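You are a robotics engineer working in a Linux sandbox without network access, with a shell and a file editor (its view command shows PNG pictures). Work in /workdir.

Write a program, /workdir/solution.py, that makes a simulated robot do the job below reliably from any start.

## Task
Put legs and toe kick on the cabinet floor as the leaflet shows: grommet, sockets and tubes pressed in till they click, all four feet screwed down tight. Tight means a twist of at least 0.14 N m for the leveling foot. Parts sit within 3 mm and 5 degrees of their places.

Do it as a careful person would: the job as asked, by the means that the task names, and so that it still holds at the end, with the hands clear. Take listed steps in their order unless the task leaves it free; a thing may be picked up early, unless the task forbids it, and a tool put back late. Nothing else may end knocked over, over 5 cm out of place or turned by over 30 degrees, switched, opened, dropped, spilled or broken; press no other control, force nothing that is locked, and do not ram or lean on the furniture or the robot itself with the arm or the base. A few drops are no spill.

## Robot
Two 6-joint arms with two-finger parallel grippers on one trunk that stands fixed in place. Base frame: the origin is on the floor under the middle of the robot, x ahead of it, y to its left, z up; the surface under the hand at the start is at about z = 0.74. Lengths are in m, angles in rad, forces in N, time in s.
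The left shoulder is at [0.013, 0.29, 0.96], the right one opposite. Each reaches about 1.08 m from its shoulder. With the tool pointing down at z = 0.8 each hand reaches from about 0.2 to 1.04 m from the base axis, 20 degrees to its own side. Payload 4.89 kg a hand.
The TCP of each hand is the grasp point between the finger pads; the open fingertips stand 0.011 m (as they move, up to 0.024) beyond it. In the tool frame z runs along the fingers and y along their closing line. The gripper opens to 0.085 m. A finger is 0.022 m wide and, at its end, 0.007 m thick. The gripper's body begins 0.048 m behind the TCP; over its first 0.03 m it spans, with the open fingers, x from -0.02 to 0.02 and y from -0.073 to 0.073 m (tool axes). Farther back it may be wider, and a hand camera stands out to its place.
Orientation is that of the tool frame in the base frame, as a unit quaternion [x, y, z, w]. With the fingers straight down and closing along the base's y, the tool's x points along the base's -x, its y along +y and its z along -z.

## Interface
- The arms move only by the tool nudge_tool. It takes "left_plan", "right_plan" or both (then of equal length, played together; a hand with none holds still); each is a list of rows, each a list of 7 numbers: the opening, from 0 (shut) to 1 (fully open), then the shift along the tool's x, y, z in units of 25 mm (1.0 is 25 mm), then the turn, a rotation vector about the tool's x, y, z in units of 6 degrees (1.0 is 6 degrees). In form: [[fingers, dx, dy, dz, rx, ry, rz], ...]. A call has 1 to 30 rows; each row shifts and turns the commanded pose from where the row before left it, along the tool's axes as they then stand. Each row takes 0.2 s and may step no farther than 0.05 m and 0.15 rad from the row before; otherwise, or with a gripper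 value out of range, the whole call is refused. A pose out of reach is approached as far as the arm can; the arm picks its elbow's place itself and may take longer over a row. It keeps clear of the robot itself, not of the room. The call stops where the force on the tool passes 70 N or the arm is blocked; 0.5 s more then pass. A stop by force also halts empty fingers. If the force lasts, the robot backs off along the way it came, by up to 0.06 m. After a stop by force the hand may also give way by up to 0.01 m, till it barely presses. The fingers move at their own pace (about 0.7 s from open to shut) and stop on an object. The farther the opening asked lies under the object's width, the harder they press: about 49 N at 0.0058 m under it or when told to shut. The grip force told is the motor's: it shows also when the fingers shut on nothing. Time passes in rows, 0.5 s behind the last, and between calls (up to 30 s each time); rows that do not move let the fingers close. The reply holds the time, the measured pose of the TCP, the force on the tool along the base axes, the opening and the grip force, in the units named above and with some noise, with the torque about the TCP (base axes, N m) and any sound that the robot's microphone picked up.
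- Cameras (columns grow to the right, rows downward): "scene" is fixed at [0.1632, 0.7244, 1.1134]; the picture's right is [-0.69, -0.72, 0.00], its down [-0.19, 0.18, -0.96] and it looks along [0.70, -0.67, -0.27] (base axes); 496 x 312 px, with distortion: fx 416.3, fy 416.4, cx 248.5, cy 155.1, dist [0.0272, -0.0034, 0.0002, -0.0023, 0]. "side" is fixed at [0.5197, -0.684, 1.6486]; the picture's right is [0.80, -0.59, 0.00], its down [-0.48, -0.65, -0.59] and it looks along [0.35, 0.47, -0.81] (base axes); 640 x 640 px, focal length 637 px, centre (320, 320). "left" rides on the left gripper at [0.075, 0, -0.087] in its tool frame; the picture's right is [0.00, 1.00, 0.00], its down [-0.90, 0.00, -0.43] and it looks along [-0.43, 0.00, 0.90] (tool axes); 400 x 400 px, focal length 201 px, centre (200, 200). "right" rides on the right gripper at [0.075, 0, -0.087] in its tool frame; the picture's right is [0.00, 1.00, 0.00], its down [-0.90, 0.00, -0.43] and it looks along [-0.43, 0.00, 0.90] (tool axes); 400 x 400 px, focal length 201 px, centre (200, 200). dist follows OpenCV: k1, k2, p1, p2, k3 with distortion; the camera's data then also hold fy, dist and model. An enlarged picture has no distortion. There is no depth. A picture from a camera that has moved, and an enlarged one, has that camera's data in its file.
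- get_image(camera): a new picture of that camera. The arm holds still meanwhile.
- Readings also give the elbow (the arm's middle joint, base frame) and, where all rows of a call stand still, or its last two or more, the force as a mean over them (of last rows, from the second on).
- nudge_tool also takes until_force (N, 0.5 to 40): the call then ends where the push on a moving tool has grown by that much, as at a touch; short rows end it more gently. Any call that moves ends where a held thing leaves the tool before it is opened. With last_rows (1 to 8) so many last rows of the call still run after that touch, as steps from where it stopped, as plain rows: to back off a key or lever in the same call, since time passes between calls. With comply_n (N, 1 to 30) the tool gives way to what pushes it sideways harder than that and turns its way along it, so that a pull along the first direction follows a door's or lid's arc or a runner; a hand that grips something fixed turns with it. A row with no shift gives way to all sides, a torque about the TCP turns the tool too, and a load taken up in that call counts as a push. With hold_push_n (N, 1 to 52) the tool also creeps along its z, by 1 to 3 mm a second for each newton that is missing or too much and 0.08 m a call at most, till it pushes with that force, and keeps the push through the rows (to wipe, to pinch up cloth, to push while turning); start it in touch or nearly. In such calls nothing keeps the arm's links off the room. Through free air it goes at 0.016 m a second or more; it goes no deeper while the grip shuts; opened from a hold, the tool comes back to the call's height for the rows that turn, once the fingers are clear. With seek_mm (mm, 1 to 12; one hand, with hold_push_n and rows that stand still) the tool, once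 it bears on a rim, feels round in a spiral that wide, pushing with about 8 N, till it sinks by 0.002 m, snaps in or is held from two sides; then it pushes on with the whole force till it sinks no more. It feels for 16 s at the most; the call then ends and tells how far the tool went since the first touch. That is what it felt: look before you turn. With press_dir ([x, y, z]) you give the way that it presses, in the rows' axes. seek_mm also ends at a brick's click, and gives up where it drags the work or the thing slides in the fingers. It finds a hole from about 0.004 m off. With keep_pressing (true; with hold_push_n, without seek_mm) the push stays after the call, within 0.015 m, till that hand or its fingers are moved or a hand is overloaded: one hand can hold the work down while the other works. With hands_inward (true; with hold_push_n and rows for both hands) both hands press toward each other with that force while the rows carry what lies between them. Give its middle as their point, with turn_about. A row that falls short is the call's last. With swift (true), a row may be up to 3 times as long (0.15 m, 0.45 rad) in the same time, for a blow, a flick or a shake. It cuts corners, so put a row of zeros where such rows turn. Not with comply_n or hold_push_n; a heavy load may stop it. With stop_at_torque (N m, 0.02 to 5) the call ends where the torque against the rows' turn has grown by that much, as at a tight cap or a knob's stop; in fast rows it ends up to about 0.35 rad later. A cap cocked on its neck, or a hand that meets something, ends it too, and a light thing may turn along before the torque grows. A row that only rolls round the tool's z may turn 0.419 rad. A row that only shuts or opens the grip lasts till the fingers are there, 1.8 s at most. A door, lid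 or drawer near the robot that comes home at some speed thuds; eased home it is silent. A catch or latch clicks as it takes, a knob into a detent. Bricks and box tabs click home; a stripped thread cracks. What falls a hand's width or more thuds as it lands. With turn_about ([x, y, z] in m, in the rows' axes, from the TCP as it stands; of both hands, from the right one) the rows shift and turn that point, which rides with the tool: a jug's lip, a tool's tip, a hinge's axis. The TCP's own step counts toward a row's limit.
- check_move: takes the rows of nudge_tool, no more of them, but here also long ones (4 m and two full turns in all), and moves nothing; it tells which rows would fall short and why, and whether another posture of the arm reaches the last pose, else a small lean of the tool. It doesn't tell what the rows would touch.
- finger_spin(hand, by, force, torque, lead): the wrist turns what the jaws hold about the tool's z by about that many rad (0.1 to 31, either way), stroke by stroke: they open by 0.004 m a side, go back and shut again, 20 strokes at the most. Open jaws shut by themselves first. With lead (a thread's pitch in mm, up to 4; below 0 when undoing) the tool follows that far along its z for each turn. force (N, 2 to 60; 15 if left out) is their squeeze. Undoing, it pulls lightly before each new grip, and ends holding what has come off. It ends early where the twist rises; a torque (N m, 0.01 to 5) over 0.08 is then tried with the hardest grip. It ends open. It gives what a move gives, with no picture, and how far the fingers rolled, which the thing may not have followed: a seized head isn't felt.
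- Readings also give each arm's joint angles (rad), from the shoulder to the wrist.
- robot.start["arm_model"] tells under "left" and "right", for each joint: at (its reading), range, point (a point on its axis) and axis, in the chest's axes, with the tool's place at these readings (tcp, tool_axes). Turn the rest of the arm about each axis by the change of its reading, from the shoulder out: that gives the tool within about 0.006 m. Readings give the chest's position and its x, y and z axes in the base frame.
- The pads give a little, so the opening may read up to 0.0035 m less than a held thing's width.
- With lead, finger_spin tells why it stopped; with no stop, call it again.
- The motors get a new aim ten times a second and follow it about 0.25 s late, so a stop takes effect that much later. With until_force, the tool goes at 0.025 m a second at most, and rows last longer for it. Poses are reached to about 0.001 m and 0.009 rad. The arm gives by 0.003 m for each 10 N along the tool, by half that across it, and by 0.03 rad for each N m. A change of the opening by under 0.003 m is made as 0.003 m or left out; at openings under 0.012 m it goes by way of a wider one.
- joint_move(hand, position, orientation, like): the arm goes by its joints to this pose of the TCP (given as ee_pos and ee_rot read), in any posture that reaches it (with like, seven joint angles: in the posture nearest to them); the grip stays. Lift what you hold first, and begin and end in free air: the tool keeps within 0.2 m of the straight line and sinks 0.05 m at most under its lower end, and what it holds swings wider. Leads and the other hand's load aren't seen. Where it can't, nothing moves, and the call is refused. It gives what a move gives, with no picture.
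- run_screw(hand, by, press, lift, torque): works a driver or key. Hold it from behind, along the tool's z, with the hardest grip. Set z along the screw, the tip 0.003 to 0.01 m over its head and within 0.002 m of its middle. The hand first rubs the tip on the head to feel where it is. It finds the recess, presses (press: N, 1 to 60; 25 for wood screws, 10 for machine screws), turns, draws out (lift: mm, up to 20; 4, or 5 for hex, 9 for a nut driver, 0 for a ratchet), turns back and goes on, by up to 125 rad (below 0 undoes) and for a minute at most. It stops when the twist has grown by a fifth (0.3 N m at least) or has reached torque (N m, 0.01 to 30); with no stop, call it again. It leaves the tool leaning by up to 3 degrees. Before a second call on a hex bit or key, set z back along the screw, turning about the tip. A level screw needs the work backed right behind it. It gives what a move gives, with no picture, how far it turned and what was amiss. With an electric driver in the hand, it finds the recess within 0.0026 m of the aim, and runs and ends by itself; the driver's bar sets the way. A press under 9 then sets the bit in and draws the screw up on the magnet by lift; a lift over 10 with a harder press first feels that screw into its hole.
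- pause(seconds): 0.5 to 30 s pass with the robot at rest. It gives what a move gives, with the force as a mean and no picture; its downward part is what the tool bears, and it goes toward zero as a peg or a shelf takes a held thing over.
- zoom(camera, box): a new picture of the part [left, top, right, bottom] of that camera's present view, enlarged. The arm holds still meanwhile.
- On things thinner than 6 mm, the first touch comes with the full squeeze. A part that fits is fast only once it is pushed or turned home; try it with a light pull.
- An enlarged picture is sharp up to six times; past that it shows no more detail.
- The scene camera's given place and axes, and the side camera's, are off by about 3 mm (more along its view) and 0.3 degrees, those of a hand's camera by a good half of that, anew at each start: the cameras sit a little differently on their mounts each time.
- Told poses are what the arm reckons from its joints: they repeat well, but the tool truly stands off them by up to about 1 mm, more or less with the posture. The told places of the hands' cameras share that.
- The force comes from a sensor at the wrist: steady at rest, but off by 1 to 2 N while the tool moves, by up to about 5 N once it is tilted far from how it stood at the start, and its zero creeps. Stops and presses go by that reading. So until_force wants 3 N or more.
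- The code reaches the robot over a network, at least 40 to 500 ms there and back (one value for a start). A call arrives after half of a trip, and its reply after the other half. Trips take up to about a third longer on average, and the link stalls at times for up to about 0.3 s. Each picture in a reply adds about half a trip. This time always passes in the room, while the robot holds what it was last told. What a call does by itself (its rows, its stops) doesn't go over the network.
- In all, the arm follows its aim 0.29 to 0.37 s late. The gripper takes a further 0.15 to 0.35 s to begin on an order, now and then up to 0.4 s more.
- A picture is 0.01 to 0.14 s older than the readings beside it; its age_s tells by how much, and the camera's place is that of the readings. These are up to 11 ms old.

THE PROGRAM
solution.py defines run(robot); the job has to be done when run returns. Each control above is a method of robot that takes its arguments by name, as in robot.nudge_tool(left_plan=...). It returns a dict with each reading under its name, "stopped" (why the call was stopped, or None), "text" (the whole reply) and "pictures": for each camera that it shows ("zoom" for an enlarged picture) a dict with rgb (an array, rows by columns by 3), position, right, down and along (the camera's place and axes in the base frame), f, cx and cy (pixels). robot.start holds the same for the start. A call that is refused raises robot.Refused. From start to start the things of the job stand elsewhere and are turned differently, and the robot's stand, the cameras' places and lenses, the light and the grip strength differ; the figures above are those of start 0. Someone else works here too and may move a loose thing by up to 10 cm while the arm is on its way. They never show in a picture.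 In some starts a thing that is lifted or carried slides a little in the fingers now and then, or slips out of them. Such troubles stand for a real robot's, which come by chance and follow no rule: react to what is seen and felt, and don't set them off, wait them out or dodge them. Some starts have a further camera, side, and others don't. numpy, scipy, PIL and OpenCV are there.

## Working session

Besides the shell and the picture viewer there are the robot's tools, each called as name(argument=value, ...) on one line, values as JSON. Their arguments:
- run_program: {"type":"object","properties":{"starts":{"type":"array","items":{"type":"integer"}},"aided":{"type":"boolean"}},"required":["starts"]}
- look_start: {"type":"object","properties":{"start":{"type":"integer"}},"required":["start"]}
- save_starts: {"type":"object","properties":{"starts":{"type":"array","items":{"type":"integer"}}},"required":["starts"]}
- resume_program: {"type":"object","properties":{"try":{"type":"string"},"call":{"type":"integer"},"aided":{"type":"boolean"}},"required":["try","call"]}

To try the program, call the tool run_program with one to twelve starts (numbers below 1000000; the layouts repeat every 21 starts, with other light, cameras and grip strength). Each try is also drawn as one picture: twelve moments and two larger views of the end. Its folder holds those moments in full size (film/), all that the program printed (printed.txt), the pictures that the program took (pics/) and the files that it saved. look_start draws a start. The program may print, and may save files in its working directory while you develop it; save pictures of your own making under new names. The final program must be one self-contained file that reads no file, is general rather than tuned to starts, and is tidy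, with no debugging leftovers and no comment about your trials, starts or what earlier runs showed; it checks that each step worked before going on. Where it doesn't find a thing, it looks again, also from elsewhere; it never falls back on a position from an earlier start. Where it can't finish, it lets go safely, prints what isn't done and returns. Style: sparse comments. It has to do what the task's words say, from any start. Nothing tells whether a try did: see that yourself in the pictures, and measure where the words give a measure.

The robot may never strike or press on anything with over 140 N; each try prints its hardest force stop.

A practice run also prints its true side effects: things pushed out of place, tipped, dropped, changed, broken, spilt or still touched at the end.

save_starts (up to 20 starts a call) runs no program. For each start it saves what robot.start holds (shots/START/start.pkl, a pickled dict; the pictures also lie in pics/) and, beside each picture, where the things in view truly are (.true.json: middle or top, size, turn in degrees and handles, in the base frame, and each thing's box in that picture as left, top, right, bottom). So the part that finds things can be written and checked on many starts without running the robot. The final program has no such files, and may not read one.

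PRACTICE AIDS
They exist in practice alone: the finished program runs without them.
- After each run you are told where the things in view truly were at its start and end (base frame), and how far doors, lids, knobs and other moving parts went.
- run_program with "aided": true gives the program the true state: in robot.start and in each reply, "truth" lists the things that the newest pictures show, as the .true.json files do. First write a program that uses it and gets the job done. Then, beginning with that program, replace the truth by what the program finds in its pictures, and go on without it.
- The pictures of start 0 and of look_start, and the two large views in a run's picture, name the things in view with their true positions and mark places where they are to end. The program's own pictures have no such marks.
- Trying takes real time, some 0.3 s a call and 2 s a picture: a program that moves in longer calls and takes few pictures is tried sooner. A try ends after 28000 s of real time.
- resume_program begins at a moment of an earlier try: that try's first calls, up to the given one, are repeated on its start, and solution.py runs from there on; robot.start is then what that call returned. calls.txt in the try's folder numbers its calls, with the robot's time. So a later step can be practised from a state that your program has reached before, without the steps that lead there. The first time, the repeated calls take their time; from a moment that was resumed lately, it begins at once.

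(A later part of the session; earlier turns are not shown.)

```bash
cd /workdir && cat src/g_arm.py src/b_shapes.py
```

```text
# ---------------------------------------------------------------- moving

class Lost(Trouble):
    """The held part has left the fingers."""


class Arm:
    """One arm. It keeps track of its commanded pose, aim, since rows are steps from there."""

    def __init__(self, robot, side):
        self.robot, self.side, self.reading = robot, side, robot.start
        self.kin = Kinematics(robot.start["arm_model"][side], np.array(robot.start["chest position"]))
        self.outward = 1 if side == "left" else -1
        self.aim, self.opening, self.correction = self.tool, FULL_OPEN, np.eye(4)
        self.load, self.clicked = None, False
        self.home = pose([0.58, 0.5 * self.outward, 1.03], aimed(0))
        points, radii = self.balls(self.home, FULL_OPEN)
        self.other_at_home = points[radii > 0.02] * [1, -1, 1], radii[radii > 0.02]

    def balls(self, T, opening, load=None):
        """The arm and its load at a pose, as centres and radii; None if the pose is out of reach."""
        q = self.kin.solve(T, SLACK)
        if q is None:
            return None
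        (hand, hand_radii), (links, link_radii) = hand_balls(opening), self.kin.balls(q)
        held = np.zeros((0, 3)) if load is None else carry(T, load)
        return np.vstack([carry(T, hand), links, held]), np.r_[hand_radii, link_radii, np.zeros(len(held))]

    def meets_other(self, points, radii):
        across = points[:, 1] * self.outward < -0.2
        centres, sizes = self.other_at_home
        return across.any() and (cdist(points[across], centres) - radii[across, None] - sizes).min() < 0.05

    def post(self, x, y, z, heading, lean):
        """A pose to look over the bench from; y and the heading count outward."""
        return self.kin.within_reach(pose([x, y * self.outward, z], aimed(heading * self.outward * DEG, lean * DEG)))

    def aimed_at(self, point, distance, heading, lean, leeway):
        """A pose whose camera sees a point just above the fingers; None if there is none within the leeway."""
        R = aimed(heading * self.outward * DEG, lean * DEG)
        sight = distance * unit(Z - 0.2 * X) + CAMERA_MOUNT[:3, 3]
        return self.kin.within_reach(pose(point - R @ sight, R), leeway)

    def read(self, name):
        return np.array(self.reading[f"{self.side}_{name}"], float)

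    @property
    def tool(self):
        return pose(self.read("ee_pos"), Rotation.from_quat(self.read("ee_rot")).as_matrix())

    @property
    def force(self):
        return self.read("contact_force")

    @property
    def width(self):
        return float(self.read("gripper_width"))

    def twist(self, point):
        """The torque on the hand about the upright through a point."""
        return (self.read("moment") + cross(self.read("ee_pos") - point, self.force))[2]

    def take(self, reply):
        self.reading = reply
        self.clicked |= any(sound in str(reply.get("heard")) for sound in ("snap", "click"))
        if reply["stopped"]:
            self.aim = self.tool
        if self.load and self.width < self.load.grasp.width - 0.01:
            name, self.load = self.load.thing.shape.name, None
            raise Lost(f"the {name} slipped out of the fingers")

    def follow(self, path, **stops):
        """Runs through tool poses, one a row. Tells whether it got to the end without a stop."""
        for first in range(0, len(path), 30):
            piece = [self.aim] + path[first:first + 30]
            steps = [inverse(A) @ B for A, B in zip(piece, piece[1:])]
            rows = [np.r_[min(1, self.opening / FULL_OPEN), S[:3, 3] / 0.025, rotvec(S[:3, :3]) / (6 * DEG)].tolist()
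                    for S in steps]
            try:
                reply = self.robot.nudge_tool(**{self.side + "_plan": rows}, **stops)
            except self.robot.Refused as refusal:
                raise Trouble(f"a move was refused: {refusal}") from None
            self.aim = piece[-1]
            self.take(reply)
            if reply["stopped"]:
                return False
        return True

    def glide(self, path):
        """Follows a path through free air, and eases aim toward the pose that was reached."""
        if not self.follow(path):
            raise Trouble(f"the {self.side} arm was stopped: {self.reading['stopped']}")
        shift, angle = gap(self.aim, self.tool)
        far = shift > 0.002 or angle > 0.015
        self.aim = self.tool if far else between(self.aim, self.tool, shift / 3.5 + 1e-9)[0]

    def straight(self, goal, step=0.02):
        self.glide(between(self.aim, goal, step))

    def feel(self, goal, force):
        """Moves slowly toward the goal; tells whether it got there without a touch."""
        return self.follow(between(self.aim, goal, 0.005), until_force=force)

    def trim(self, goal, axes=(1, 1, 1)):
        """Makes up for what the tool has fallen short of the goal by."""
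        self.follow([shifted(self.aim, (goal - self.tool)[:3, 3] * axes)])

    def jaws(self, opening):
        self.opening = opening
        self.follow([self.aim])

    def rest(self, seconds=0.5):
        self.take(self.robot.pause(seconds=seconds))

    def look(self):
        self.rest()
        picture = self.robot.zoom(camera=self.side, box=[0, 0, 400, 400])["pictures"]["zoom"]
        return View(picture, self.read("ee_pos"), self.width, self.correction)

    def press(self, base, most, deepest):
        """Pushes down harder step by step until a click is heard."""
        for _ in range(12):
            push = self.force[2] - base[2]
            if self.clicked or push > most - 3 or self.tool[2, 3] < deepest:
                break
            if not self.follow(between(self.aim, shifted(self.aim, -Z * GIVE * min(10, most - push)), 0.002)):
                break

    def unload(self, base):
        for _ in range(4):
            push = self.force[2] - base[2]
            if push < 4:
                break
            self.follow(between(self.aim, shifted(self.aim, Z * GIVE * 0.8 * (push - 1)), 0.004))

    def let_go(self, opening):
        self.load = None
        self.jaws(opening)
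        self.aim = self.tool
        self.straight(backed(self.aim), 0.0125)


# ---------------------------------------------------------------- the parts and the hand

def circle(centre, radius, count=48):
    a = np.linspace(0, 2 * np.pi, count, endpoint=False)
    out = np.column_stack([np.cos(a), np.sin(a), 0 * a])
    return centre + radius * out, np.cross(Z, out)


def line(a, b, spacing=0.003):
    points = np.linspace(a, b, max(4, int(norm(b - a) / spacing)))[1:-1]
    return points, np.tile(unit(b - a), (len(points), 1))


def corners(*spans):
    return np.stack(np.meshgrid(*spans, indexing="ij"), axis=-1).reshape(-1, len(spans)).astype(float)


def block(centre, half, radius=0.0):
    """A box whose upright edges are grown outward by radius."""
    return pose(centre), np.array(half, float), radius


class Round:
    """A turned part. Its frame has z up as it is fitted; its measures are given in mm and degrees."""

    def __init__(self, name, tone, rests, profile, rims, drums, width, grip_at, lowest, steepest, seat, entry):
        self.name, self.tone, self.steepest = name, tone, steepest * DEG
        self.rests = [turn(Y * tilt * DEG) for tilt in rests]
        self.profile, self.rims, self.drums = (np.array(sizes) / 1000 for sizes in (profile, rims, drums))
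        self.width, self.grip_at, self.lowest, self.seat, self.entry = np.array([width, grip_at, lowest, seat, entry]) / 1000
        self.radius, self.height = self.profile.max(axis=0)
        self.middle = Z * self.height / 2
        widest = self.drums[self.drums[:, 0].argmax()]
        self.brim, self.brim_width = widest[1:].mean(), 2 * widest[0]
        self.section = np.zeros((400, 120), np.uint8)
        cv2.fillPoly(self.section, [np.round((self.profile * 4000 + [-0.5, 3.5]) * 16).astype(np.int32)], 1, shift=4)
        self.blocks = [block(Z * (low + high) / 2, Z * (high - low) / 2, r) for r, low, high in self.drums]
        self.hull = np.vstack([circle(Z * h, r, 12)[0] for r, low, high in self.drums
                               for h in np.linspace(low, high, 2 + int((high - low) / 0.02))])

    def inside(self, p):
        column = np.minimum(np.hypot(p[..., 0], p[..., 1]) * 4000, 119).astype(int)
        return self.section[np.clip(p[..., 2] * 4000 + 4, 0, 399).astype(int), column] > 0

    def edges(self, eye):
        found = [circle(Z * h, r) for r, h in self.rims]
        for (r0, h0), (r1, h1) in zip(self.profile, self.profile[1:]):
            if r0 == r1 and h1 - h0 > 0.008 and norm(eye[:2]) > r0:
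                for side in (-1, 1):
                    a = np.arctan2(eye[1], eye[0]) + side * np.arccos(r0 / norm(eye[:2]))
                    foot = r0 * np.array([np.cos(a), np.sin(a), 0])
                    found.append(line(foot + Z * h0, foot + Z * h1, 0.002))
        points, tangents = map(np.vstack, zip(*found))
        return points, tangents, np.full(len(points), self.tone)


class Kick:
    """The toe kick. Its frame lies under the board's middle, with y toward the rings."""
    name, tone = "toe kick", 1
    length, width, height = 0.32, 0.016, 0.075
    rings = np.array([[-0.115, 0.039, 0.0375], [0.115, 0.039, 0.0375]])
    bore, rim, ring_half = 0.0168, 0.0215, 0.006
    middle, entry = Z * height / 2, 0.061
    rests = [turn(X * roll * DEG) for roll in (0, 180, 90)]
    vertices = corners((-length / 2, length / 2), (-width / 2, width / 2), (0, height))
    hull = np.vstack([corners(np.linspace(-0.16, 0.16, 17), (-0.008, 0.008), (0, 0.035, 0.075)),
                      circle(rings[0], rim, 12)[0], circle(rings[1], rim, 12)[0]])
    blocks = [block(middle, vertices[-1] - middle), block(rings[0], Z * ring_half, rim), block(rings[1], Z * ring_half, rim)]

    def inside(self, p):
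        x, y, z = np.moveaxis(np.abs(p - self.middle), -1, 0)
        r = np.hypot(x - self.rings[1, 0], p[..., 1] - self.rings[1, 1])
        board = (x < self.length / 2) & (y < self.width / 2) & (z < self.height / 2)
        stem = (np.abs(x - self.rings[1, 0]) < 0.009) & (p[..., 1] > 0) & (y < self.rings[1, 1])
        return board | ((r > self.bore) & ((r < self.rim) | stem) & (z < self.ring_half))

    def edges(self, eye):
        board = [line(a, b, 0.008 if a[0] != b[0] else 0.004)
                 for a, b in itertools.combinations(self.vertices, 2) if np.count_nonzero(a - b) == 1]
        rings = [circle(p + Z * h, r, 36) for p in self.rings for r in (self.bore, self.rim)
                 for h in (-self.ring_half, self.ring_half)]
        points, tangents = map(np.vstack, zip(*board, *rings))
        return points, tangents, np.where(points[:, 1] > self.width, -1, 1)


class Hole:
    tone, middle = -1, np.zeros(3)

    def __init__(self, radius):
        self.radius = radius

    def inside(self, p):
        return (np.hypot(p[..., 0], p[..., 1]) < self.radius) & (np.abs(p[..., 2]) < 0.0015)

    def edges(self, eye):
        return *circle(np.zeros(3), self.radius), np.full(48, self.tone)


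GROMMET = Round("grommet", tone=1, rests=(0, 180, 90),
                profile=[(15.7, 0), (18, 0), (19.6, 2), (19.6, 12), (25, 12), (25, 22), (17.7, 22), (15.7, 20)],
                rims=[(15.7, 0), (18, 0), (19.6, 2), (25, 12), (25, 22), (15.7, 20)],
                drums=[(19.6, 0, 12), (25, 12, 22)],
                width=50, grip_at=19, lowest=13.5, steepest=15, seat=-12, entry=12)
SOCKET = Round("socket", tone=-1, rests=(0, 180, 105),
               profile=[(0, 12), (11.5, 12), (11.5, 0), (15, 0), (17.1, 2.2), (17.1, 12), (27, 12), (27, 17), (21, 17),
                        (21, 39), (17.3, 39), (15.3, 37), (15.3, 17), (0, 17)],
               rims=[(11.5, 0), (17.1, 2.2), (27, 12), (27, 17), (21, 39), (15.3, 37)],
               drums=[(17.1, 0, 12), (27, 12, 17), (21, 17, 39)],
               width=42, grip_at=32, lowest=19, steepest=45, seat=-12, entry=12)
TUBE = Round("tube", tone=0, rests=(90, 0, 180),
             profile=[(11, 0), (14, 0), (15, 1.5), (15, 57), (13, 61), (13, 86), (12, 88), (10, 88)],
             rims=[(11, 0), (14.5, 0.5), (15, 57), (12.5, 87.5), (10, 88)],
             drums=[(15, 0, 58), (13, 58, 88)],
             width=30, grip_at=44, lowest=28, steepest=55, seat=5, entry=22)
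FOOT = Round("foot", tone=-1, rests=(0, 180, 76),
             profile=[(14, 2), (16, 0), (20, 0), (20, 24), (26, 24), (26, 36), (0, 36), (0, 24), (14, 24)],
             rims=[(14, 2), (20, 0), (26, 24), (26, 36)],
             drums=[(20, 0, 24), (27, 24, 36)],
             width=54, grip_at=30, lowest=12, steepest=50, seat=81, entry=12)
KICK = Kick()
ROUNDS = GROMMET, SOCKET, TUBE, FOOT
PRESS_OPENINGS = {GROMMET: 0.035, SOCKET: 0.031, TUBE: 0.015}  # put the fingertips on the part's top rim

PANEL_THICKNESS = 0.018
PANEL_MIDDLE, PANEL_HALF = np.array([-0.01, 0, -0.009]), np.array([0.12, 0.16, 0.009])
LEAFLET_HALF, LEAFLET_LEAN = np.array([0.004, 0.21, 0.15]), 29 * DEG
THREAD_PITCH, THREAD_TURNS = 0.003, 3
HOLES = np.array([[0, 0, 0], [0.065, 0.115, 0], [0.065, -0.115, 0], [-0.065, 0.115, 0], [-0.065, -0.115, 0]])
HOLE_SHAPES = [Hole(0.020)] + [Hole(0.0175)] * 4
CAMERA_MOUNT = pose([0.075, 0, -0.087], np.column_stack([Y, unit(-0.9026 * X - 0.4305 * Z),
                                                          unit(0.9026 * Z - 0.4305 * X)]))


def fingertip(opening):
    """How far the fingertips stand beyond the TCP."""
    return np.sqrt(0.0571 ** 2 - (opening / 2 - 0.0049) ** 2) - 0.032


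def hand_blocks(opening):
    """Convex pieces that cover the gripper as its camera sees it."""
    y, tip = opening / 2, fingertip(opening)
    finger = corners((-0.012, 0.012), (y - 0.0005, y + 0.015), (tip - 0.04, tip + 0.001))
    links = np.vstack([corners((-0.02, 0.02), (y + 0.001, y + 0.03), [tip - 0.04]),
                       corners((-0.02, 0.02), (0.006, 0.075), [-0.07])])
    palm = corners((-0.02, 0.022), (-0.03, 0.03), (-0.085, -0.048))
    return [finger, links, finger * [1, -1, 1], links * [1, -1, 1], palm]


@functools.cache
def hand_balls(opening):
    """The hand as balls, for keeping it clear of things."""
    y, tip = opening / 2, fingertip(opening)
    side = np.vstack([corners((-0.008, 0, 0.008), (y + 0.002, y + 0.005), tip - np.array([0.003, 0.012, 0.024]), [0.003]),
                      corners([0], [y + 0.006], tip - np.array([0.018, 0.03]), [0.011]),
                      [[0, y + 0.016, tip - 0.052, 0.022], [0, y / 2 + 0.033, -0.066, 0.024], [0, 0.02, -0.07, 0.024]]])
    body = [[0, 0, -z, 0.043] for z in (0.1, 0.13, 0.165, 0.2)] + [[0, 0, -0.28, 0.047]]
    fittings = [[0.08, 0, -0.096, 0.024], [0.055, 0, -0.112, 0.012], [-0.043, 0, -0.108, 0.028]]
    balls = np.vstack([side, side * [1, -1, 1, 1], body, fittings])
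    return balls[:, :3], balls[:, 3]
```

```bash
cd /workdir && cat src/e_find.py src/d_panel.py
```

```text
Guess = namedtuple("Guess", "merit shape T")
FAINT, CONVINCING, CERTAIN = 0.9, 1.15, 1.5  # levels of merit


def over_panel(panel, points, margin=0.0):
    return np.all(np.abs(carry(inverse(panel), points) - PANEL_MIDDLE)[..., :2] < PANEL_HALF[:2] + margin, axis=-1)


def within_range(points):
    """Whether points lie low over the bench and near enough for a hand to get there."""
    x, y, z = np.moveaxis(points, -1, 0)
    return (np.hypot(x, np.abs(y) - 0.29) < 1.15) & (np.abs(z - TABLE - 0.06) < 0.06)


def against_wood(view, panel):
    """How much lighter and how much bluer than the bench each pixel is."""
    uv = corners(np.arange(5, 400, 6), np.arange(5, 400, 6))
    ground = view.on_level(uv, TABLE)
    usable = (sample(view.free, uv) > 0.99) & over_panel(panel, ground, [0.1, 0.45])
    on_panel = over_panel(panel, ground)[usable]
    tint = view.tint - np.median(sample(view.tint, uv)[usable] + 0.18 * on_panel)
    light = view.light - np.median(sample(view.light, uv)[usable] - 0.12 * on_panel)
    return light, tint


def paints(view, panel):
    """Maps of how well each pixel matches dark (-1), grey (0) and white (1) plastic. The view keeps them."""
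    if not view.paints:
        light, tint = against_wood(view, panel)
        plain = ramp(tint, 0.07, 0.17) * ramp(tint, 0.75, 0.55)
        view.paints[-1] = np.maximum(plain * ramp(light, -0.22, -0.5), ramp(light, -0.85, -1.2))
        view.paints[0] = plain * ramp(light, -1.2, -0.9) * ramp(light, 0.55, 0.3)
        view.paints[1] = plain * ramp(light, -0.2, 0.05)
    return view.paints


def plastic_in(view, panel):
    return np.maximum.reduce(list(paints(view, panel).values()))


def resting(shape, rest, where, yaw):
    """A part lying in one of its rests, its middle over a point of the ground."""
    T = pose(where, turn(Z * yaw) @ shape.rests[rest])
    return shifted(T, -(T[:3, :3] @ shape.middle) * [1, 1, 0] - Z * (shape.hull @ T[2, :3]).min())


def upright(T):
    return abs(T[2, 2]) > 0.97


def flipped(shape, T):
    """A part turned end for end."""
    return turned_about(T, carry(T, shape.middle), np.pi * (T[:3, 1] if upright(T) else Z))


def merit(shape, T, view):
    """How well a turned part explains a picture: its colour all round, its edges, and an open or shut end."""
    outline, still = Outline(shape, T, view), np.eye(4)[None]
    contrasts = outline.contrasts(still, view.paints[shape.tone])
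    if outline.seen.mean() < 0.5 or contrasts.mean() < 0.2:
        return 0.0
    score = (contrasts.mean() + np.percentile(contrasts, 25)) / 2 + outline.strengths(still, 0.7).mean()
    score -= 0.4 * (1 - outline.seen.mean())
    facing = unit(view.eye - T[:3, 3]) @ T[:3, 2]
    if shape.tone < 0 and abs(facing) > 0.5:
        height = shape.height * (facing > 0)
        rim, core = [sample(view.light, view.project(carry(T, circle(Z * height, r, 24)[0])))
                     for r in ((0.0135, 0.009) if shape is SOCKET and facing < 0 else (0.0185, 0.011))]
        hollow = ramp(np.median(np.abs(rim - core)), 0.05, 0.25)
        score -= abs(hollow - (not shape.inside(Z * abs(height - 0.003))))
    return float(score)


def appraised(shape, T, views):
    return Guess(np.mean([merit(shape, T, view) for view in views]), shape, T)


def best_of(guesses):
    return max(guesses, key=lambda guess: guess.merit)


def slid(shape, T, views, reach=0.006):
    """A turned part, slid on its ground to where it fits the pictures best."""
    T = fit(shape, T, views, [reach * X, reach * Y], [] if upright(T) else [27 * reach * Z], 0.00025)[1]
    return appraised(shape, T, views)


def spot_resting(shape, rest, where, view):
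    """The best fit of a turned part in one of its rests near a point."""
    tries = []
    for yaw in [0] if upright(resting(shape, rest, where, 0)) else np.arange(8) * np.pi / 4:
        T = resting(shape, rest, where, yaw)
        turns = [] if upright(T) else [0.35 * Z]
        moves = small_moves(where, [0.021 * X, 0.021 * Y], turns, [11, 11, 5][:2 + len(turns)])
        scores = Outline(shape, T, view).contrasts(moves, view.paints[shape.tone]).mean(axis=1)
        tries.append(Guess(scores.max(), shape, moves[scores.argmax()] @ T))
    score, _, T = best_of(tries)
    if score < 0.35:
        return Guess(0, shape, T)
    return best_of(slid(shape, U, [view]) for U in ([T] if upright(T) else [T, flipped(shape, T)]))


def spot_slanting(shape, centre, views):
    """The best fit of a turned part at any slant near a point."""
    moves, tries = small_moves(centre, 0.016 * np.eye(3), [], [7, 7, 7]), []
    for k, z in enumerate(np.linspace(-0.99, 0.99, 90)):
        T = standing(centre, turn(Z * 2.4 * k) @ [np.sqrt(1 - z * z), 0, z]) @ pose(-shape.middle)
        scores = sum(Outline(shape, T, view).contrasts(moves, view.paints[shape.tone]).mean(axis=1) for view in views)
        tries.append(Guess(scores.max(), shape, moves[scores.argmax()] @ T))
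    starts = [T for _, _, T in sorted(tries, key=lambda guess: -guess.merit)[:3]]
    starts += [turned_about(T, carry(T, shape.middle), np.pi * T[:3, 1]) for T in starts]
    ends = [settle(shape, T, views, [0.002, 0.002, 0.002, 0.1, 0.1, 0])[1] for T in starts]
    return best_of(appraised(shape, standing(T[:3, 3], T[:3, 2]), views) for T in ends)


def guess_rounds(view, panel, shapes, near=None, reach=0.17, tumbled=True):
    """Every turned part that a patch of plastic in a view might be, best first."""
    paint = paints(view, panel)
    grid = bench_grid(TABLE + 0.02)
    uv = view.project(grid)
    seen = sample(view.free, uv) * (np.linalg.norm(grid - view.eye, axis=2) < 0.55)
    plastic = sample(plastic_in(view, panel), uv) * seen
    blobs = cv2.GaussianBlur(plastic, (0, 0), 7) - 0.8 * disc_mean(plastic, 25, 30)
    wanted = within_range(grid) if near is None else np.linalg.norm((grid - near)[..., :2], axis=2) < reach
    found = []
    for i, j in peaks(blobs * seen * wanted, 0.22, 13)[:25]:
        where = grid[i, j] * [1, 1, 0] + Z * (panel[2, 3] if over_panel(panel, grid[i, j]) else TABLE)
        for shape in shapes:
            if sample(paint[shape.tone], uv[i - min(i, 8):i + 9, j - min(j, 8):j + 9]).mean() > 0.2:
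                for rest in range(len(shape.rests) if tumbled else 1):
                    guess = spot_resting(shape, rest, where, view)
                    found.append(guess._replace(merit=guess.merit - 0.04 * (rest > 0)))
    return sorted(found, key=lambda guess: -guess.merit)


def distinct(guesses):
    """The guesses of some merit that no better one overlaps."""
    kept = []
    for guess in guesses:
        if guess.merit > FAINT and not any(overlap(guess, other) for other in kept):
            kept.append(guess)
    return kept


def identify(guesses, views):
    """The turned part that best explains several views of it: one of the guesses, or a part at a slant."""
    guesses = sorted(guesses, key=lambda guess: -guess.merit)
    options = [guess for k, guess in enumerate(guesses) if not any(alike(guess, other, 0.004) for other in guesses[:k])]
    options = [slid(shape, T, views) for _, shape, T in options[:8]]
    best = best_of(options)
    best = best if upright(best.T) else best_of([best, slid(best.shape, flipped(best.shape, best.T), views)])
    for shape in {guess.shape for guess in options if guess.merit > 0.6 * best.merit}:
        slanting = spot_slanting(shape, carry(best.T, best.shape.middle), views)
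        options.append(slanting._replace(merit=slanting.merit - 0.2))
    identify.debug = [best] + options
    return best_of([best] + options)


def alike(one, other, within):
    shift = carry(one.T, one.shape.middle) - carry(other.T, other.shape.middle)
    return one.shape is other.shape and norm(shift) < within and one.T[:3, 2] @ other.T[:3, 2] > 0.98


def same_place(one, other):
    """Whether two things are the same part in the same place, though perhaps end for end."""
    parallel = abs(one.T[:3, 2] @ other.T[:3, 2]) > 0.97
    return one.shape is other.shape and parallel and norm(one.middle - other.middle) < 0.012


def overlap(one, other):
    cores = [carry(part.T, np.linspace(0.5, 1.5, 5)[:, None] * part.shape.middle) for part in (one, other)]
    return cdist(*cores).min() < 0.024


class Evidence:
    """One map for each of several views, to be read at points of the room; hidden pixels count for little."""

    def __init__(self, views, maps):
        self.views = views
        self.layers = [cv2.GaussianBlur(np.dstack([image * view.free, view.free]), (0, 0), 1)
                       for view, image in zip(views, maps)]

    def at(self, points):
        total = sum(sample(layer, view.project(points)) for view, layer in zip(self.views, self.layers))
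        return (total[..., 0] + 0.1) / (total[..., 1] + 0.3)


def find_kick(views, panel, screens):
    """The toe kick in any attitude, from its pale board and dark rings in several views."""
    pales, darks = [], []
    for view in views:
        light, tint = against_wood(view, panel)
        thin = ramp(light - ndimage.grey_closing(light, 21), -0.15, -0.5)
        pales.append(ramp(tint, 0.02, 0.14) * ramp(tint, 0.75, 0.55) * ramp(light, -0.7, -0.3))
        darks.append(np.maximum.reduce([thin, ramp(light, -0.5, -0.9), 0.4 * pales[-1]]))
    screened = [view.without(screens) for view in views]
    pale, dark = Evidence(screened, pales), Evidence(screened, darks)
    board = corners(np.linspace(-0.158, 0.158, 7), (-0.006, 0.006), (-0.0355, 0, 0.0355))
    beyond = corners((-0.167, 0.167), (-0.004, 0.004), (-0.03, 0, 0.03))
    rings = np.vstack([circle(ring - KICK.middle, 0.019, 10)[0] for ring in KICK.rings])

    def likeness(frames):
        on_board, past_ends, on_rings = (evidence.at(carry_each(frames, points)).mean(axis=1)
                                         for evidence, points in ((pale, board), (pale, beyond), (dark, rings)))
        above_bench = carry_each(frames, rings)[..., 2].min(axis=1) > TABLE - 0.008
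        return (on_board - 0.5 * past_ends + 0.6 * on_rings) * within_range(frames[:, :3, 3]) * above_bench

    grid = np.vstack([bench_grid(TABLE + height, 0.008) for height in (0.01, 0.025, 0.04, 0.055, 0.07, 0.09)])
    paleness = pale.at(grid)
    weights = (np.float64(ramp(paleness - cv2.blur(paleness, (21, 21)), 0, 1)) ** 6 * within_range(grid)).ravel() + 1e-12
    rng, found = np.random.default_rng(0), []
    for roll in np.arange(8) * np.pi / 4:
        places = rng.choice(grid.reshape(-1, 3), 8000, p=weights / weights.sum())
        angles = rng.uniform(-1, 1, places.shape) * [np.pi / 2, 0.15, 0.4] + [0, 0, roll]
        found.append(evolve(likeness, poses(places, Rotation.from_euler("ZYX", angles)), [0.01, 0.01, 0.01, 0.15, 0.07, 0.07]))
    guesses = []
    for score, T in sorted(found, key=lambda f: -f[0])[:4]:
        strength, T = settle(KICK, T @ pose(-KICK.middle), views, [0.002, 0.002, 0.002, 0.04, 0.01, 0.01])
        guesses.append(Guess(score + strength, KICK, T))
    return best_of(guesses)


def find_leaflet(views, panel):
    """The frame of the leaflet's lower edge: x away from the panel, y along the edge."""
    grid = bench_grid(TABLE, 0.004)
    whites, weights = 0, 1e-6
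    for view in views:
        uv = view.project(grid)
        weight = sample(view.free, uv) / np.linalg.norm(grid - view.eye, axis=2) ** 2
        paint = paints(view, panel)
        whites, weights = whites + weight * sample(np.maximum(paint[0], paint[1]), uv), weights + weight
    white = np.float32(whites / weights)
    offsets = corners(np.arange(-60, 61), np.arange(-60, 61), [0]).reshape(121, 121, 3) * 0.004
    behind = over_panel(panel, grid - 0.23 * panel[:3, 0], [0, 0.1])
    tries = []
    for yaw in np.arange(-45, 46, 1.5) * DEG:
        x, y, _ = np.moveaxis(offsets @ turn(Z * yaw), -1, 0)
        kernel = np.float32(np.sign(x) * ramp(np.abs(x), 0.012, 0.008) * (np.abs(y) < LEAFLET_HALF[1]))
        score = cv2.filter2D(white, -1, kernel * 2 / np.abs(kernel).sum()) * behind
        tries.append((score.max(), pose(grid.reshape(-1, 3)[score.argmax()], turn(Z * yaw))))
    return max(tries, key=lambda t: t[0])[1]


def peaks(score, least, apart):
    found = np.argwhere((score > least) & (score == ndimage.maximum_filter(score, apart)))
    return found[np.argsort(-score[tuple(found.T)])]


def bench_grid(z, cell=0.002):
    return corners(np.arange(0.45, 1.3, cell), np.arange(-0.8, 0.8, cell), [z]).reshape(-1, round(1.6 / cell), 3)


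def disc_mean(image, inner, outer):
    r = np.hypot(*np.mgrid[-outer:outer + 1, -outer:outer + 1])
    kernel = np.float32((r >= inner) & (r <= outer))
    return cv2.filter2D(image, -1, kernel / kernel.sum())


def find_panel(view):
    """The panel's frame, from its five holes and its blue tape: on the centre hole, x away from the front."""
    grid = bench_grid(TABLE + PANEL_THICKNESS)
    uv = view.project(grid)
    light = sample(view.light, uv)
    darkness = (disc_mean(light, 12, 15) - disc_mean(light, 0, 7)) * (disc_mean(sample(view.free, uv), 0, 8) > 0.9)
    spots = peaks(darkness, 0.2, 15)[:40]
    spots = grid[tuple(spots.T)]
    best, panel = 0, None
    for centre, corner in itertools.permutations(spots, 2):
        if abs(norm(corner - centre) - norm(HOLES[1])) > 0.006:
            continue
        for hole in HOLES[1:]:
            T = pose(centre, turn(Z * (np.arctan2(*(corner - centre)[1::-1]) - np.arctan2(hole[1], hole[0]))))
            misses = np.linalg.norm(carry(T, HOLES)[:, None] - spots, axis=2).min(axis=1)
            tape, bare = [sample(view.tint, view.project(carry(T, corners([x], np.linspace(-0.04, 0.04, 9), [0])))).mean()
                          for x in (-0.116, -0.07)]
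            score = ramp(misses, 0.014, 0.004).sum()
            if tape - bare > 0.4 and score > max(best, 3.4):
                best, panel = score, T
    return panel


def hole_sightings(view, panel):
    """Which holes a view shows whole, and where."""
    for hole, shape in zip(HOLES, HOLE_SHAPES):
        T = panel @ pose(hole)
        if view.shown(carry(T, circle(Z * 0, shape.radius + 0.006, 16)[0])) > 0.99:
            score, T = fit(shape, T, [view], [0.008 * X, 0.008 * Y])
            if score > 0.8:
                yield hole, view.project(T[:3, 3])


def calibrate(views, panel):
    """Solves for the camera's true seat on its mount and the panel's place together."""
    sightings = [(view, *s) for view in views for s in hole_sightings(view, panel)]
    if len(sightings) < 12:
        raise Trouble("too few holes were seen to calibrate the camera")

    def unpack(v):
        return pose(v[:3], turn(v[3:6])), pose(panel[:3, 3] + v[6:9], turn(v[9:]) @ panel[:3, :3])

    def residuals(v):
        correction, T = unpack(v)
        for view in views:
            view.correct(correction)
        misses = [(view.project(carry(T, hole)) - uv) / 0.3 for view, hole, uv in sightings]
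        return np.r_[np.ravel(misses), v / [0.002, 0.002, 0.003, 0.004, 0.004, 0.004, 1, 1, 0.0007, 0.002, 0.002, 1]]

    solved = least_squares(residuals, np.zeros(12), loss="soft_l1", f_scale=2, x_scale=0.001)
    if np.median(np.abs(residuals(solved.x))) > 2.5:
        raise Trouble("the pictures of the panel disagree")
    return unpack(solved.x)
```

```bash
cd /workdir && cat src/a_kin.py src/c_view.py devwrap.py
```

```text
"""Fits the grommet, sockets, tubes, toe kick and feet to the cabinet floor, using the hand cameras."""
import contextlib
import copy
import functools
import itertools
from collections import namedtuple

import cv2
import numpy as np
from scipy import ndimage
from scipy.optimize import least_squares
from scipy.spatial.distance import cdist
from scipy.spatial.transform import Rotation

X, Y, Z = np.eye(3)
DEG = np.pi / 180
TABLE = 0.74
FULL_OPEN = 0.085
GIVE = 0.00055  # m that the arm yields for each N of downward push
SLACK = 0.06  # rad by which a joint may stray past the range that is planned with
TOOL_DOWN = np.diag([-1.0, 1.0, -1.0])


class Trouble(Exception):
    """A step did not work; it may be tried again."""


# ---------------------------------------------------------------- geometry

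def norm(v):
    return float(np.linalg.norm(v))


def unit(v):
    return v / np.maximum(np.linalg.norm(v, axis=-1, keepdims=True), 1e-12)


def cross(a, b):
    return np.array([a[1] * b[2] - a[2] * b[1], a[2] * b[0] - a[0] * b[2], a[0] * b[1] - a[1] * b[0]])


def turn(rotvec):
    return cv2.Rodrigues(np.asarray(rotvec, float))[0]


def rotvec(R):
    return Rotation.from_matrix(R).as_rotvec()


def pose(p, R=None):
    T = np.eye(4)
    T[:3, 3] = p
    if R is not None:
        T[:3, :3] = R
    return T


def poses(places, rotations):
    frames = np.tile(np.eye(4), (len(places), 1, 1))
    frames[:, :3, 3], frames[:, :3, :3] = places, rotations.as_matrix()
    return frames


def inverse(T):
    return pose(-T[:3, :3].T @ T[:3, 3], T[:3, :3].T)


def carry(T, points):
    return np.asarray(points) @ T[:3, :3].T + T[:3, 3]


def carry_each(frames, points):
    return points @ frames[:, :3, :3].transpose(0, 2, 1) + frames[:, None, :3, 3]


def shifted(T, by):
    return pose(T[:3, 3] + by, T[:3, :3])


def turned_about(T, point, by):
    R = turn(by)
    return pose(point + R @ (T[:3, 3] - point), R @ T[:3, :3])


def gap(A, B):
    return norm(A[:3, 3] - B[:3, 3]), norm(rotvec(A[:3, :3].T @ B[:3, :3]))


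def aimed(yaw, lean=0.0):
    """Tool axes pointing down, leant toward the heading yaw."""
    return turn(Z * yaw) @ turn(-Y * lean) @ TOOL_DOWN


def standing(p, axis):
    """A frame at p with z along axis and y level."""
    y = cross(Z, axis)
    y = unit(y) if norm(y) > 1e-6 else Y
    return pose(p, np.column_stack([cross(y, axis), y, axis]))


def between(A, B, step=0.04, swing=0.13):
    shift, angle = gap(A, B)
    n = int(max(1, np.ceil(shift / step), np.ceil(angle / swing)))
    w = rotvec(A[:3, :3].T @ B[:3, :3])
    return [pose(A[:3, 3] + (B[:3, 3] - A[:3, 3]) * k / n, A[:3, :3] @ turn(w * k / n)) for k in range(1, n + 1)]


class Kinematics:
    """Closed-form model of one arm, in its elbow-up, wrist-out posture. The left arm mirrors the right."""

    def __init__(self, model, chest):
        point, axis = np.array(model["point"]), np.array(model["axis"])
        self.mirror = np.array([1, -np.sign(point[0][1]), 1])
        self.base = point[0] + chest
        self.upper = norm(cross(point[3] - point[1], axis[1]))
        self.fore = norm(cross(point[4] - point[3], axis[1]))
        self.offset = abs((point[5] - point[0]) @ axis[1])
        self.wrist = abs((point[6] - point[5]) @ axis[5])
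        self.tool = abs((model["tcp"] - point[5]) @ axis[6])
        self.low, self.high = np.delete(model["range"], 2, axis=0).T + [[0.08], [-0.08]]
        self.low[2], self.low[4], self.high[4] = 0.2, 0.4, np.pi - 0.4

    def solve(self, T, slack=0.0):
        x, z = T[:3, 0] * self.mirror, T[:3, 2] * self.mirror
        w = (T[:3, 3] - self.base) * self.mirror - self.tool * z
        q1 = np.arctan2(w[1], w[0]) - np.arcsin(min(1, self.offset / np.hypot(w[0], w[1])))
        out, side = np.array([np.cos(q1), np.sin(q1), 0]), np.array([-np.sin(q1), np.cos(q1), 0])
        u = unit(cross(z, side))
        r, h = (w - self.wrist * u) @ out, w[2] - self.wrist * u[2]
        bend = (r * r + h * h - self.upper ** 2 - self.fore ** 2) / (2 * self.upper * self.fore)
        if abs(bend) > 1:
            return None
        q3 = np.arccos(bend)
        q2 = np.arctan2(r, h) - np.arctan2(self.fore * np.sin(q3), self.upper + self.fore * bend)
        q = np.array([q1, q2, q3, q2 + q3 + np.arctan2(u[2], u @ out), np.arccos(np.clip(z @ side, -1, 1)),
                      np.arctan2(x @ cross(u, z), -x @ u)])
        return q if np.all((q > self.low - slack) & (q < self.high + slack)) else None

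    def within_reach(self, T, leeway=0.3, slack=0.0):
        """The pose, drawn toward the shoulder as far as need be; None if the leeway is not enough."""
        inward = unit((self.base - T[:3, 3]) * [1, 1, 0])
        nearer = (shifted(T, by * inward) for by in np.arange(0, leeway, 0.01))
        return next((U for U in nearer if self.solve(U, slack) is not None), None)

    def chain(self, q):
        out, side = np.array([np.cos(q[0]), np.sin(q[0]), 0]), np.array([-np.sin(q[0]), np.cos(q[0]), 0])
        elbow = self.upper * (np.sin(q[1]) * out + np.cos(q[1]) * Z)
        first = elbow + self.fore * (np.sin(q[1] + q[2]) * out + np.cos(q[1] + q[2]) * Z)
        pitch = q[3] - q[1] - q[2]
        u = np.cos(pitch) * out + np.sin(pitch) * Z
        second = first + self.offset * side
        z = np.cos(q[4]) * side + np.sin(q[4]) * cross(side, u)
        x = np.sin(q[5]) * cross(u, z) - np.cos(q[5]) * u
        joints = np.array([elbow, first, second, second + self.wrist * u]) * self.mirror + self.base
        return joints, x * self.mirror, z * self.mirror

    def forward(self, q):
        joints, x, z = self.chain(q)
        return pose(joints[3] + self.tool * z, np.column_stack([x, cross(z, x), z]))

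    def balls(self, q):
        elbow, first, second, third = self.chain(q)[0]
        fore = first + np.linspace(0.1, 1, 8)[:, None] * (elbow - first)
        across = first + np.linspace(-0.25, 1, 5)[:, None] * (second - first)
        along = second + np.array([[-0.15], [0.4], [1.0]]) * (third - second)
        return np.vstack([fore, across, along]), np.r_[np.full(6, 0.045), 0.06, 0.065, np.full(8, 0.047)]


# ---------------------------------------------------------------- seeing

def sample(image, uv):
    flat = np.float32(uv).reshape(-1, uv.shape[-2], 2)
    values = cv2.remap(image, flat, None, cv2.INTER_LINEAR, borderMode=cv2.BORDER_REPLICATE)
    return values.reshape(uv.shape[:-1] + image.shape[2:])


def ramp(values, zero, one):
    return np.clip((values - zero) / (one - zero), 0, 1).astype(np.float32)


class View:
    """One picture of a hand camera."""

    def __init__(self, picture, tcp, opening, correction):
        axes = np.column_stack([picture["right"], picture["down"], picture["along"]])
        self.tool = pose(tcp, turn(rotvec(axes)) @ CAMERA_MOUNT[:3, :3].T)
        self.f, self.centre = picture["f"], np.array([picture["cx"], picture["cy"]]) - 0.5
        self.correct(correction)
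        self.rgb = np.float32(picture["rgb"])
        soft = cv2.GaussianBlur(self.rgb, (0, 0), 0.7) + 4
        self.light, self.tint = np.log(soft.mean(axis=2)), np.log(soft[..., 2] / soft[..., 0])
        self.free = np.zeros(self.light.shape, np.float32)
        self.free[2:-2, 2:-2] = 1
        for block in hand_blocks(opening):
            self.blank(self.free, carry(self.tool, block), 3)
        self.slopes, self.paints = {}, {}

    def correct(self, correction):
        self.T = self.tool @ CAMERA_MOUNT @ correction
        self.eye = self.T[:3, 3]

    def project(self, points):
        p = (points - self.eye) @ self.T[:3, :3]
        return self.centre + self.f * p[..., :2] / np.maximum(p[..., 2:], 0.005)

    def on_level(self, uv, z):
        rays = np.concatenate([(uv - self.centre) / self.f, np.ones(uv.shape[:-1] + (1,))], axis=-1) @ self.T[:3, :3].T
        return self.eye + rays * (z - self.eye[2]) / np.minimum(rays[..., 2:], -0.05)

    def blank(self, image, points, rim=1):
        hull = cv2.convexHull(np.clip(self.project(points), -3000, 3000).round().astype(np.int32))
        cv2.fillConvexPoly(image, hull, 0)
        cv2.polylines(image, [hull], True, 0, rim)

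    def without(self, screens):
        """The same view with the hulls of these groups of points left out."""
        view = copy.copy(self)
        view.free = self.free.copy()
        for points in screens:
            self.blank(view.free, points, 5)
        return view

    def shown(self, points):
        return float(sample(self.free, self.project(points)).mean())

    def slope(self, blur):
        """Gradients of brightness and tint, scaled so that a step reads as its height."""
        if blur not in self.slopes:
            layers = []
            for image, sigma in ((self.rgb.mean(axis=2), blur), (self.tint, np.hypot(blur, 1))):
                soft = cv2.GaussianBlur(image, (0, 0), sigma) * (2.5 * np.hypot(sigma, 0.7))
                layers += np.gradient(soft)[::-1]
            self.slopes[blur] = np.dstack(layers).astype(np.float32)
        return self.slopes[blur]


class Outline:
    """The edges of a shape that a view shows, scored against the picture for small moves of the shape."""

    def __init__(self, shape, T, view):
        self.view = view
        eye = carry(inverse(T), view.eye)
        points, tangents, tones = shape.edges(eye)
        sight = unit(eye - points)
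        across = unit(np.cross(sight, tangents))
        march = np.r_[-0.06:-0.01:0.003, -0.01:0.012:0.001, 0.012:0.09:0.003]
        hits = [shape.inside((points + s * across)[:, None] + march[:, None] * sight[:, None]) for s in (-5e-4, 5e-4)]
        hidden = np.logical_and(*[h[:, march > 0.0025].any(axis=1) for h in hits])
        outward = hits[0].any(axis=1).astype(int) - hits[1].any(axis=1)
        across[outward < 0] *= -1
        self.points, self.outer, self.tones = carry(T, points[~hidden]), outward[~hidden] != 0, tones[~hidden]
        self.normals = unit(view.project(carry(T, (points + 1e-3 * across)[~hidden])) - view.project(self.points))
        self.scale = view.f / ((carry(T, shape.middle) - view.eye) @ view.T[:3, 2])
        self.seen = sample(view.free, view.project(self.points)) > 0.99

    def moved(self, moves, which):
        return self.view.project(carry_each(moves, self.points[which]))

    def strengths(self, moves, blur):
        g, n = sample(self.view.slope(blur), self.moved(moves, self.seen)), self.normals[self.seen]
        step, tint = (g[..., :2] * n).sum(axis=-1), (g[..., 2:] * n).sum(axis=-1)
        outer, tones = self.outer[self.seen], self.tones[self.seen]
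        step = np.where(outer & (tones < 0), np.maximum(step, 0), np.abs(step))
        step = np.where(outer & (tones >= 0), 0.4 * step + 200 * np.maximum(-tint, 0), step)
        return np.log1p(step / 15) * np.where(outer, 1, 0.7)

    def contrasts(self, moves, image):
        """How much more of the image there is just inside the silhouette than just outside it."""
        which = self.seen & self.outer
        if which.sum() < 12:
            return np.zeros((len(moves), 1))
        uv, step = self.moved(moves, which), self.normals[which] * max(1.5, 0.003 * self.scale)
        inner = 0.6 * sample(image, uv - step) + 0.4 * sample(image, uv - 2 * step)
        return inner - sample(image, uv + step)


def small_moves(pivot, shifts, turns, counts):
    """A grid of rigid moves; shifts and turns are vectors that give each freedom's reach."""
    grid = corners(*[np.linspace(-1, 1, count) for count in counts])
    rotations = Rotation.from_rotvec(grid[:, len(shifts):] @ np.reshape(turns, (-1, 3)))
    return poses(pivot + grid[:, :len(shifts)] @ np.array(shifts), rotations) @ pose(-pivot)


def outlines_in(views, shape, T):
    return [outline for view in views if (outline := Outline(shape, T, view)).seen.sum() >= 15]


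def fit(shape, T, views, shifts, turns=(), finest=0.0001):
    """Moves a shape onto its edges in the pictures. Gives their mean strength there and its pose."""
    shifts, turns = np.array(shifts, float), np.array(turns, float)
    while outlines := outlines_in(views, shape, T):
        step = norm(shifts[0]) / 4
        moves = small_moves(carry(T, shape.middle), shifts, turns, [9] * (len(shifts) + len(turns)))
        blurs = [max(0.7, round(0.6 * step * outline.scale)) for outline in outlines]
        scores = np.hstack([outline.strengths(moves, blur) for outline, blur in zip(outlines, blurs)]).mean(axis=1)
        T = moves[scores.argmax()] @ T
        if step <= finest:
            return float(scores.max()), T
        shifts, turns = shifts * 0.4, turns * 0.4
    return 0.0, T


def evolve(score, frames, reach):
    """The best pose that random steps of shrinking size lead to from the given ones, as (score, pose)."""
    rng = np.random.default_rng(0)
    for size in np.geomspace(1, 0.05, 16):
        best = frames[np.argsort(-score(frames))[:15]]
        parents = np.repeat(best, 600 // len(best), axis=0)
        spread = size * np.array(reach) * rng.normal(size=(len(parents), 6)) * (rng.random((len(parents), 6)) < 0.6)
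        frames = np.vstack([best, parents @ poses(spread[:, :3], Rotation.from_rotvec(spread[:, 3:]))])
    scores = score(frames)
    return float(scores.max()), frames[scores.argmax()]


def settle(shape, T, views, reach):
    """Like fit, but the shape may move freely."""
    strength = 0.0
    for _ in range(2):
        outlines, middle = outlines_in(views, shape, T), T @ pose(shape.middle)

        def score(frames):
            return np.hstack([outline.strengths(frames @ inverse(middle), 1) for outline in outlines]).mean(axis=1)

        if outlines:
            strength, best = evolve(score, middle[None], reach)
            T = best @ pose(-shape.middle)
    return strength, T

# ======== development wrapper ========
import pickle, traceback, time
np.set_printoptions(precision=4, suppress=True, linewidth=200)
DEV = dict(log=[], f=None, job=None, depth=0, t=0)
NAMES = {'pipe grommet': GROMMET, 'leg socket': SOCKET, 'leg tube': TUBE, 'leveling foot': FOOT, 'toe kick board': KICK}
def dlog(*a):
    DEV['f'].write(f"[{DEV['t']:6.1f} #{DEV['n']}] " + '  ' * DEV['depth'] + ' '.join(str(x) for x in a) + '\n'); DEV['f'].flush()
def mm(v): return (np.asarray(v) * 1000).round(1)
class Spy:
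    def __init__(s, r): s.r = r; s.start = r.start; s.Refused = r.Refused; DEV['n'] = 0
    def __getattr__(s, name):
        def call(**k):
            cut = False
            if name == 'nudge_tool' and DEV.get('drop') and 'until_force' not in k:
                key = 'left_plan' if 'left_plan' in k else 'right_plan'; rows = k[key]
                if DEV['drop'][0] < len(rows):
                    j = max(0, DEV['drop'][0]); rows = [list(r) for r in rows[:j + 2]]
                    for row in rows[j:]: row[0] = DEV['drop'][1]
                    k[key] = (rows[:27] + [[DEV['drop'][1], 0, 0, 0, 0, 0, 0]] * 2 + [[0] * 7]); DEV['drop'] = None; cut = True; dlog('FORCED DROP')
                else: DEV['drop'][0] -= len(rows)
            r = getattr(s.r, name)(**k); DEV['n'] += 1
            if cut: r['stopped'] = 'forced drop'
            DEV['t'] = r.get('time_s', DEV['t'])
            if r.get('truth'): DEV['truth'] = r['truth']
            if name == 'nudge_tool':
                h = 'left' if 'left_plan' in k else 'right'; rows = k[h + '_plan']
                extra = {x: y for x, y in k.items() if not x.endswith('_plan')}
                dlog('.', h[0], len(rows), f"o={rows[0][0]*85:.0f}", extra or '', r[h + '_ee_pos'], 'F', r[h + '_contact_force'], 'M', r[h + '_moment'], 'w', r[h + '_gripper_width'], r[h + '_grasp_force'], ('HEARD ' + str(r['heard'])) if 'heard' in r else '', (r['stopped'] or '')[:110])
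            elif 'heard' in r: dlog('HEARD', r['heard'])
            if name == 'zoom': DEV['pic'] = r['pictures']['zoom']
            return r
        return call
def true_near(shape, p):
    T = [t for t in DEV.get('truth') or [] if t['name'] in NAMES]
    if not T: return ''
    t = min(T, key=lambda t: norm(np.array(t['centre']) - p) + 0.03 * (NAMES[t['name']] is not shape))
    return f"TRUE {'' if NAMES[t['name']] is shape else 'OTHER ' + t['name']} d={mm(np.array(t['centre']) - p)} yaw={t['yaw']} tilt={t['tilt']}"
def centre_of(shape, T): return carry(T, [0, 0.026, 0.0375] if shape is KICK else shape.middle)
def show(t): return f"{t.shape.name} {t.middle.round(4)} est {np.arccos(np.clip(t.T[2,2],-1,1))/DEG:.0f} m{t.merit:.2f} tr{t.trust} {true_near(t.shape, centre_of(t.shape, t.T))}"
def trace(cls, name, before=None, after=None):
    f = getattr(cls, name)
    def g(self, *a, **k):
        dlog(name.upper(), before(self, *a) if before else ''); DEV['depth'] += 1
        try: r = f(self, *a, **k)
        except Exception as e:
            dlog('!!', type(e).__name__, e); raise
        finally: DEV['depth'] -= 1
        if after: dlog('=', name, after(self, r, *a))
        return r
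    setattr(cls, name, g)
def show_things(job): return '\n' + '\n'.join(f"      {show(t)}" for t in job.bench.things if not t.fitted)
def show_move(m): return 'None' if m is None else f"{m.arm.side} {m.thing.shape.name} at {m.thing.middle.round(3)} tr{m.thing.trust} cost {m.cost:.1f} lean {lean_of(m.pick)/DEG:.0f}>{lean_of(m.put)/DEG:.0f} open {m.grasp.opening} gc {m.grasp.cost} to {m.goal[:3,3].round(4)} final={m.final}"
_look = Arm.look
def look(self):
    v = _look(self); dlog('LOOK', len(DEV['log'])); B = DEV['job'].bench
    p = dict(DEV['pic']); p['rgb'] = cv2.imencode('.png', p['rgb'])[1]
    DEV['log'].append(dict(cam=self.side, pic=p, read={k: x for k, x in self.reading.items() if k not in ('pictures', 'text', 'truth')}, truth=DEV.get('truth'), C=self.correction, n=DEV['n'],
                           load=None, panel=B and B.panel, fix=B and (list(B.fixtures), list(B.screens), list(B.known_ground)),
                           things=[(t.shape.name, t.T, t.fitted) for t in B.things] if B else []))
    return v
Arm.look = look
trace(Job, 'survey', after=lambda j, r: f"panel {j.bench.panel[:3,3]} leaflet {j.bench.fixtures[0][0][:3,3]}" + show_things(j))
trace(Bench, 'plan', after=lambda b, m, *a: show_move(m))
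trace(Bench, 'clearing', after=lambda b, m, *a: show_move(m))
trace(Job, 'confirm', after=lambda j, r, m: f"{'ok' if r is not None else 'REPLAN'} {show(m.thing)}")
_examine = Job.examine
def examine(self, t):
    _examine(self, t)
    if t.trust == EXAMINED and (t.shape.name, len(self.to_do), 'm') not in DEV['dropped'] and DEV['rng'].random() < DROP.get('move', 0):
        DEV['dropped'].add((t.shape.name, len(self.to_do), 'm'))
        T = shifted(t.T, turn(Z * DEV['rng'].uniform(0, 6.3)) @ X * DEV['rng'].uniform(0.015, 0.08))
        if self.bench.solids(TABLE, t).distances(carry(T, t.shape.hull)).min() > 0.01: t.T = T; dlog('FAKE MOVE')
Job.examine = examine
trace(Job, 'examine', before=lambda j, t: show(t), after=lambda j, r, t: show(t))
trace(Job, 'screw', after=lambda j, r, f: f'{r:.2f}')
_offsets = Job.offsets
def offsets(self, things):
    r = list(_offsets(self, things)); dlog('OFFSETS', *[f"{mm(o)} {true_near(t.shape, centre_of(t.shape, t.T))};" for o, t in zip(r, things)]); return iter(r)
Job.offsets = offsets
_search = Job.search
def search(self, wanted, near=None):
    n = len(DEV['log']); _search(self, wanted, near)
    if len(DEV['log']) > n: dlog('= search', len(DEV['log']) - n, 'looks', show_things(self))
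Job.search = search
trace(Job, 'lower_in', before=lambda j, a, put, e: f"put {put[:3,3].round(4)}", after=lambda j, r, a, put, e: f"{r[0]} off {mm(a.tool[:3,3]-put[:3,3])}")
_insert = Job.insert
def insert(self, move):
    if DEV['rng'].random() < DROP.get('tilt', 0):
        a = DEV['rng'].choice([-1, 1]) * DEV['rng'].uniform(3, 7); dlog(f'FAKE TILT {a:.0f}')
        put = turned_about(move.put, move.put[:3, 3], move.put[:3, 1] * a * DEG)
        if move.arm.kin.solve(shifted(put, Z * (move.thing.shape.entry + 0.025))) is not None and move.arm.kin.solve(put) is not None: move = move._replace(put=put)
    return _insert(self, move)
Job.insert = insert
_press = Arm.press
def press(self, base, most, deepest):
    if self.load and DEV['rng'].random() < DROP.get('weak', 0): most = 8; dlog('FAKE WEAK')
    return _press(self, base, most, deepest)
Arm.press = press
trace(Job, 'insert', after=lambda j, r, m: f"clicked={m.arm.clicked}")
for n in ('pick_up', 'put_down', 'back_off', 'press_home', 'stand_down'): trace(Job, n)
trace(Job, 'find_toe_kick', after=lambda j, r, *a: show(r))
_straight = Arm.straight
def straight(self, goal, step=0.02):
    if self.load and step == 0.01:
        name = self.load.thing.shape.name; key = (name, len(DEV['job'].to_do))
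        if key not in DEV['dropped'] and DEV['rng'].random() < DROP.get(name, 0):
            DEV['drop'] = [int(DEV['rng'].integers(3, 22)), (self.load.grasp.width + 0.006) / 0.085]
        DEV['dropped'].add(key)
    return _straight(self, goal, step)
Arm.straight = straight
_let_go = Arm.let_go
def let_go(self, o): DEV['drop'] = None; _let_go(self, o)
Arm.let_go = let_go
_fit_part = Job.fit_part
def fit_part(self, shape, hole):
    if len(self.to_do) <= STOP_AT: raise SystemError('stop')
    bad = DEV.setdefault('bad', [])
    if shape is not SOCKET and (hole in bad and hole or shape is KICK and (3 in bad or 4 in bad)): dlog('SKIP', shape.name, hole); return
    try: _fit_part(self, shape, hole); dlog('DONE', shape.name, hole)
    except Trouble as e:
        dlog('FAILED', shape.name, hole, e); print('FAILED', shape.name, hole, e)
        if not DROP or any(a.load for a in self.arms): raise
        bad.append(hole)
Job.fit_part = fit_part
_next_move = Job.next_move
def next_move(self, shape, goal):
    m = _next_move(self, shape, goal); key = (len(self.to_do), 's')
    if key not in DEV['dropped'] and shape is not KICK and DEV['rng2'].random() < DROP.get('shove', 0): m = None; dlog('FAKE SHOVE')
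    DEV['dropped'].add(key)
    return m
Job.next_move = next_move
trace(Job, 'dislodge', after=lambda j, r, s: r)
_init = Job.__init__
def init(self, robot): DEV['job'] = self; _init(self, robot)
Job.__init__ = init
_run = run
def run(robot):
    DEV['f'] = open('trace.txt', 'w'); DEV['dropped'] = set(); DEV['rng2'] = np.random.default_rng(int(robot.start['pictures']['scene']['rgb'].sum()) + 1); DEV['rng'] = np.random.default_rng(int(robot.start['pictures']['scene']['rgb'].sum()))
    try: _run(Spy(robot))
    except Exception as e:
        dlog(traceback.format_exc()); print('CRASH', repr(e))
    print('left to do', len(DEV['job'].to_do), 'time', DEV['t'], 'cpu', round(time.process_time()))
    pickle.dump(dict(log=DEV['log'], model=robot.start['arm_model'], chest=robot.start['chest position']), open('log.pkl', 'wb'))
```

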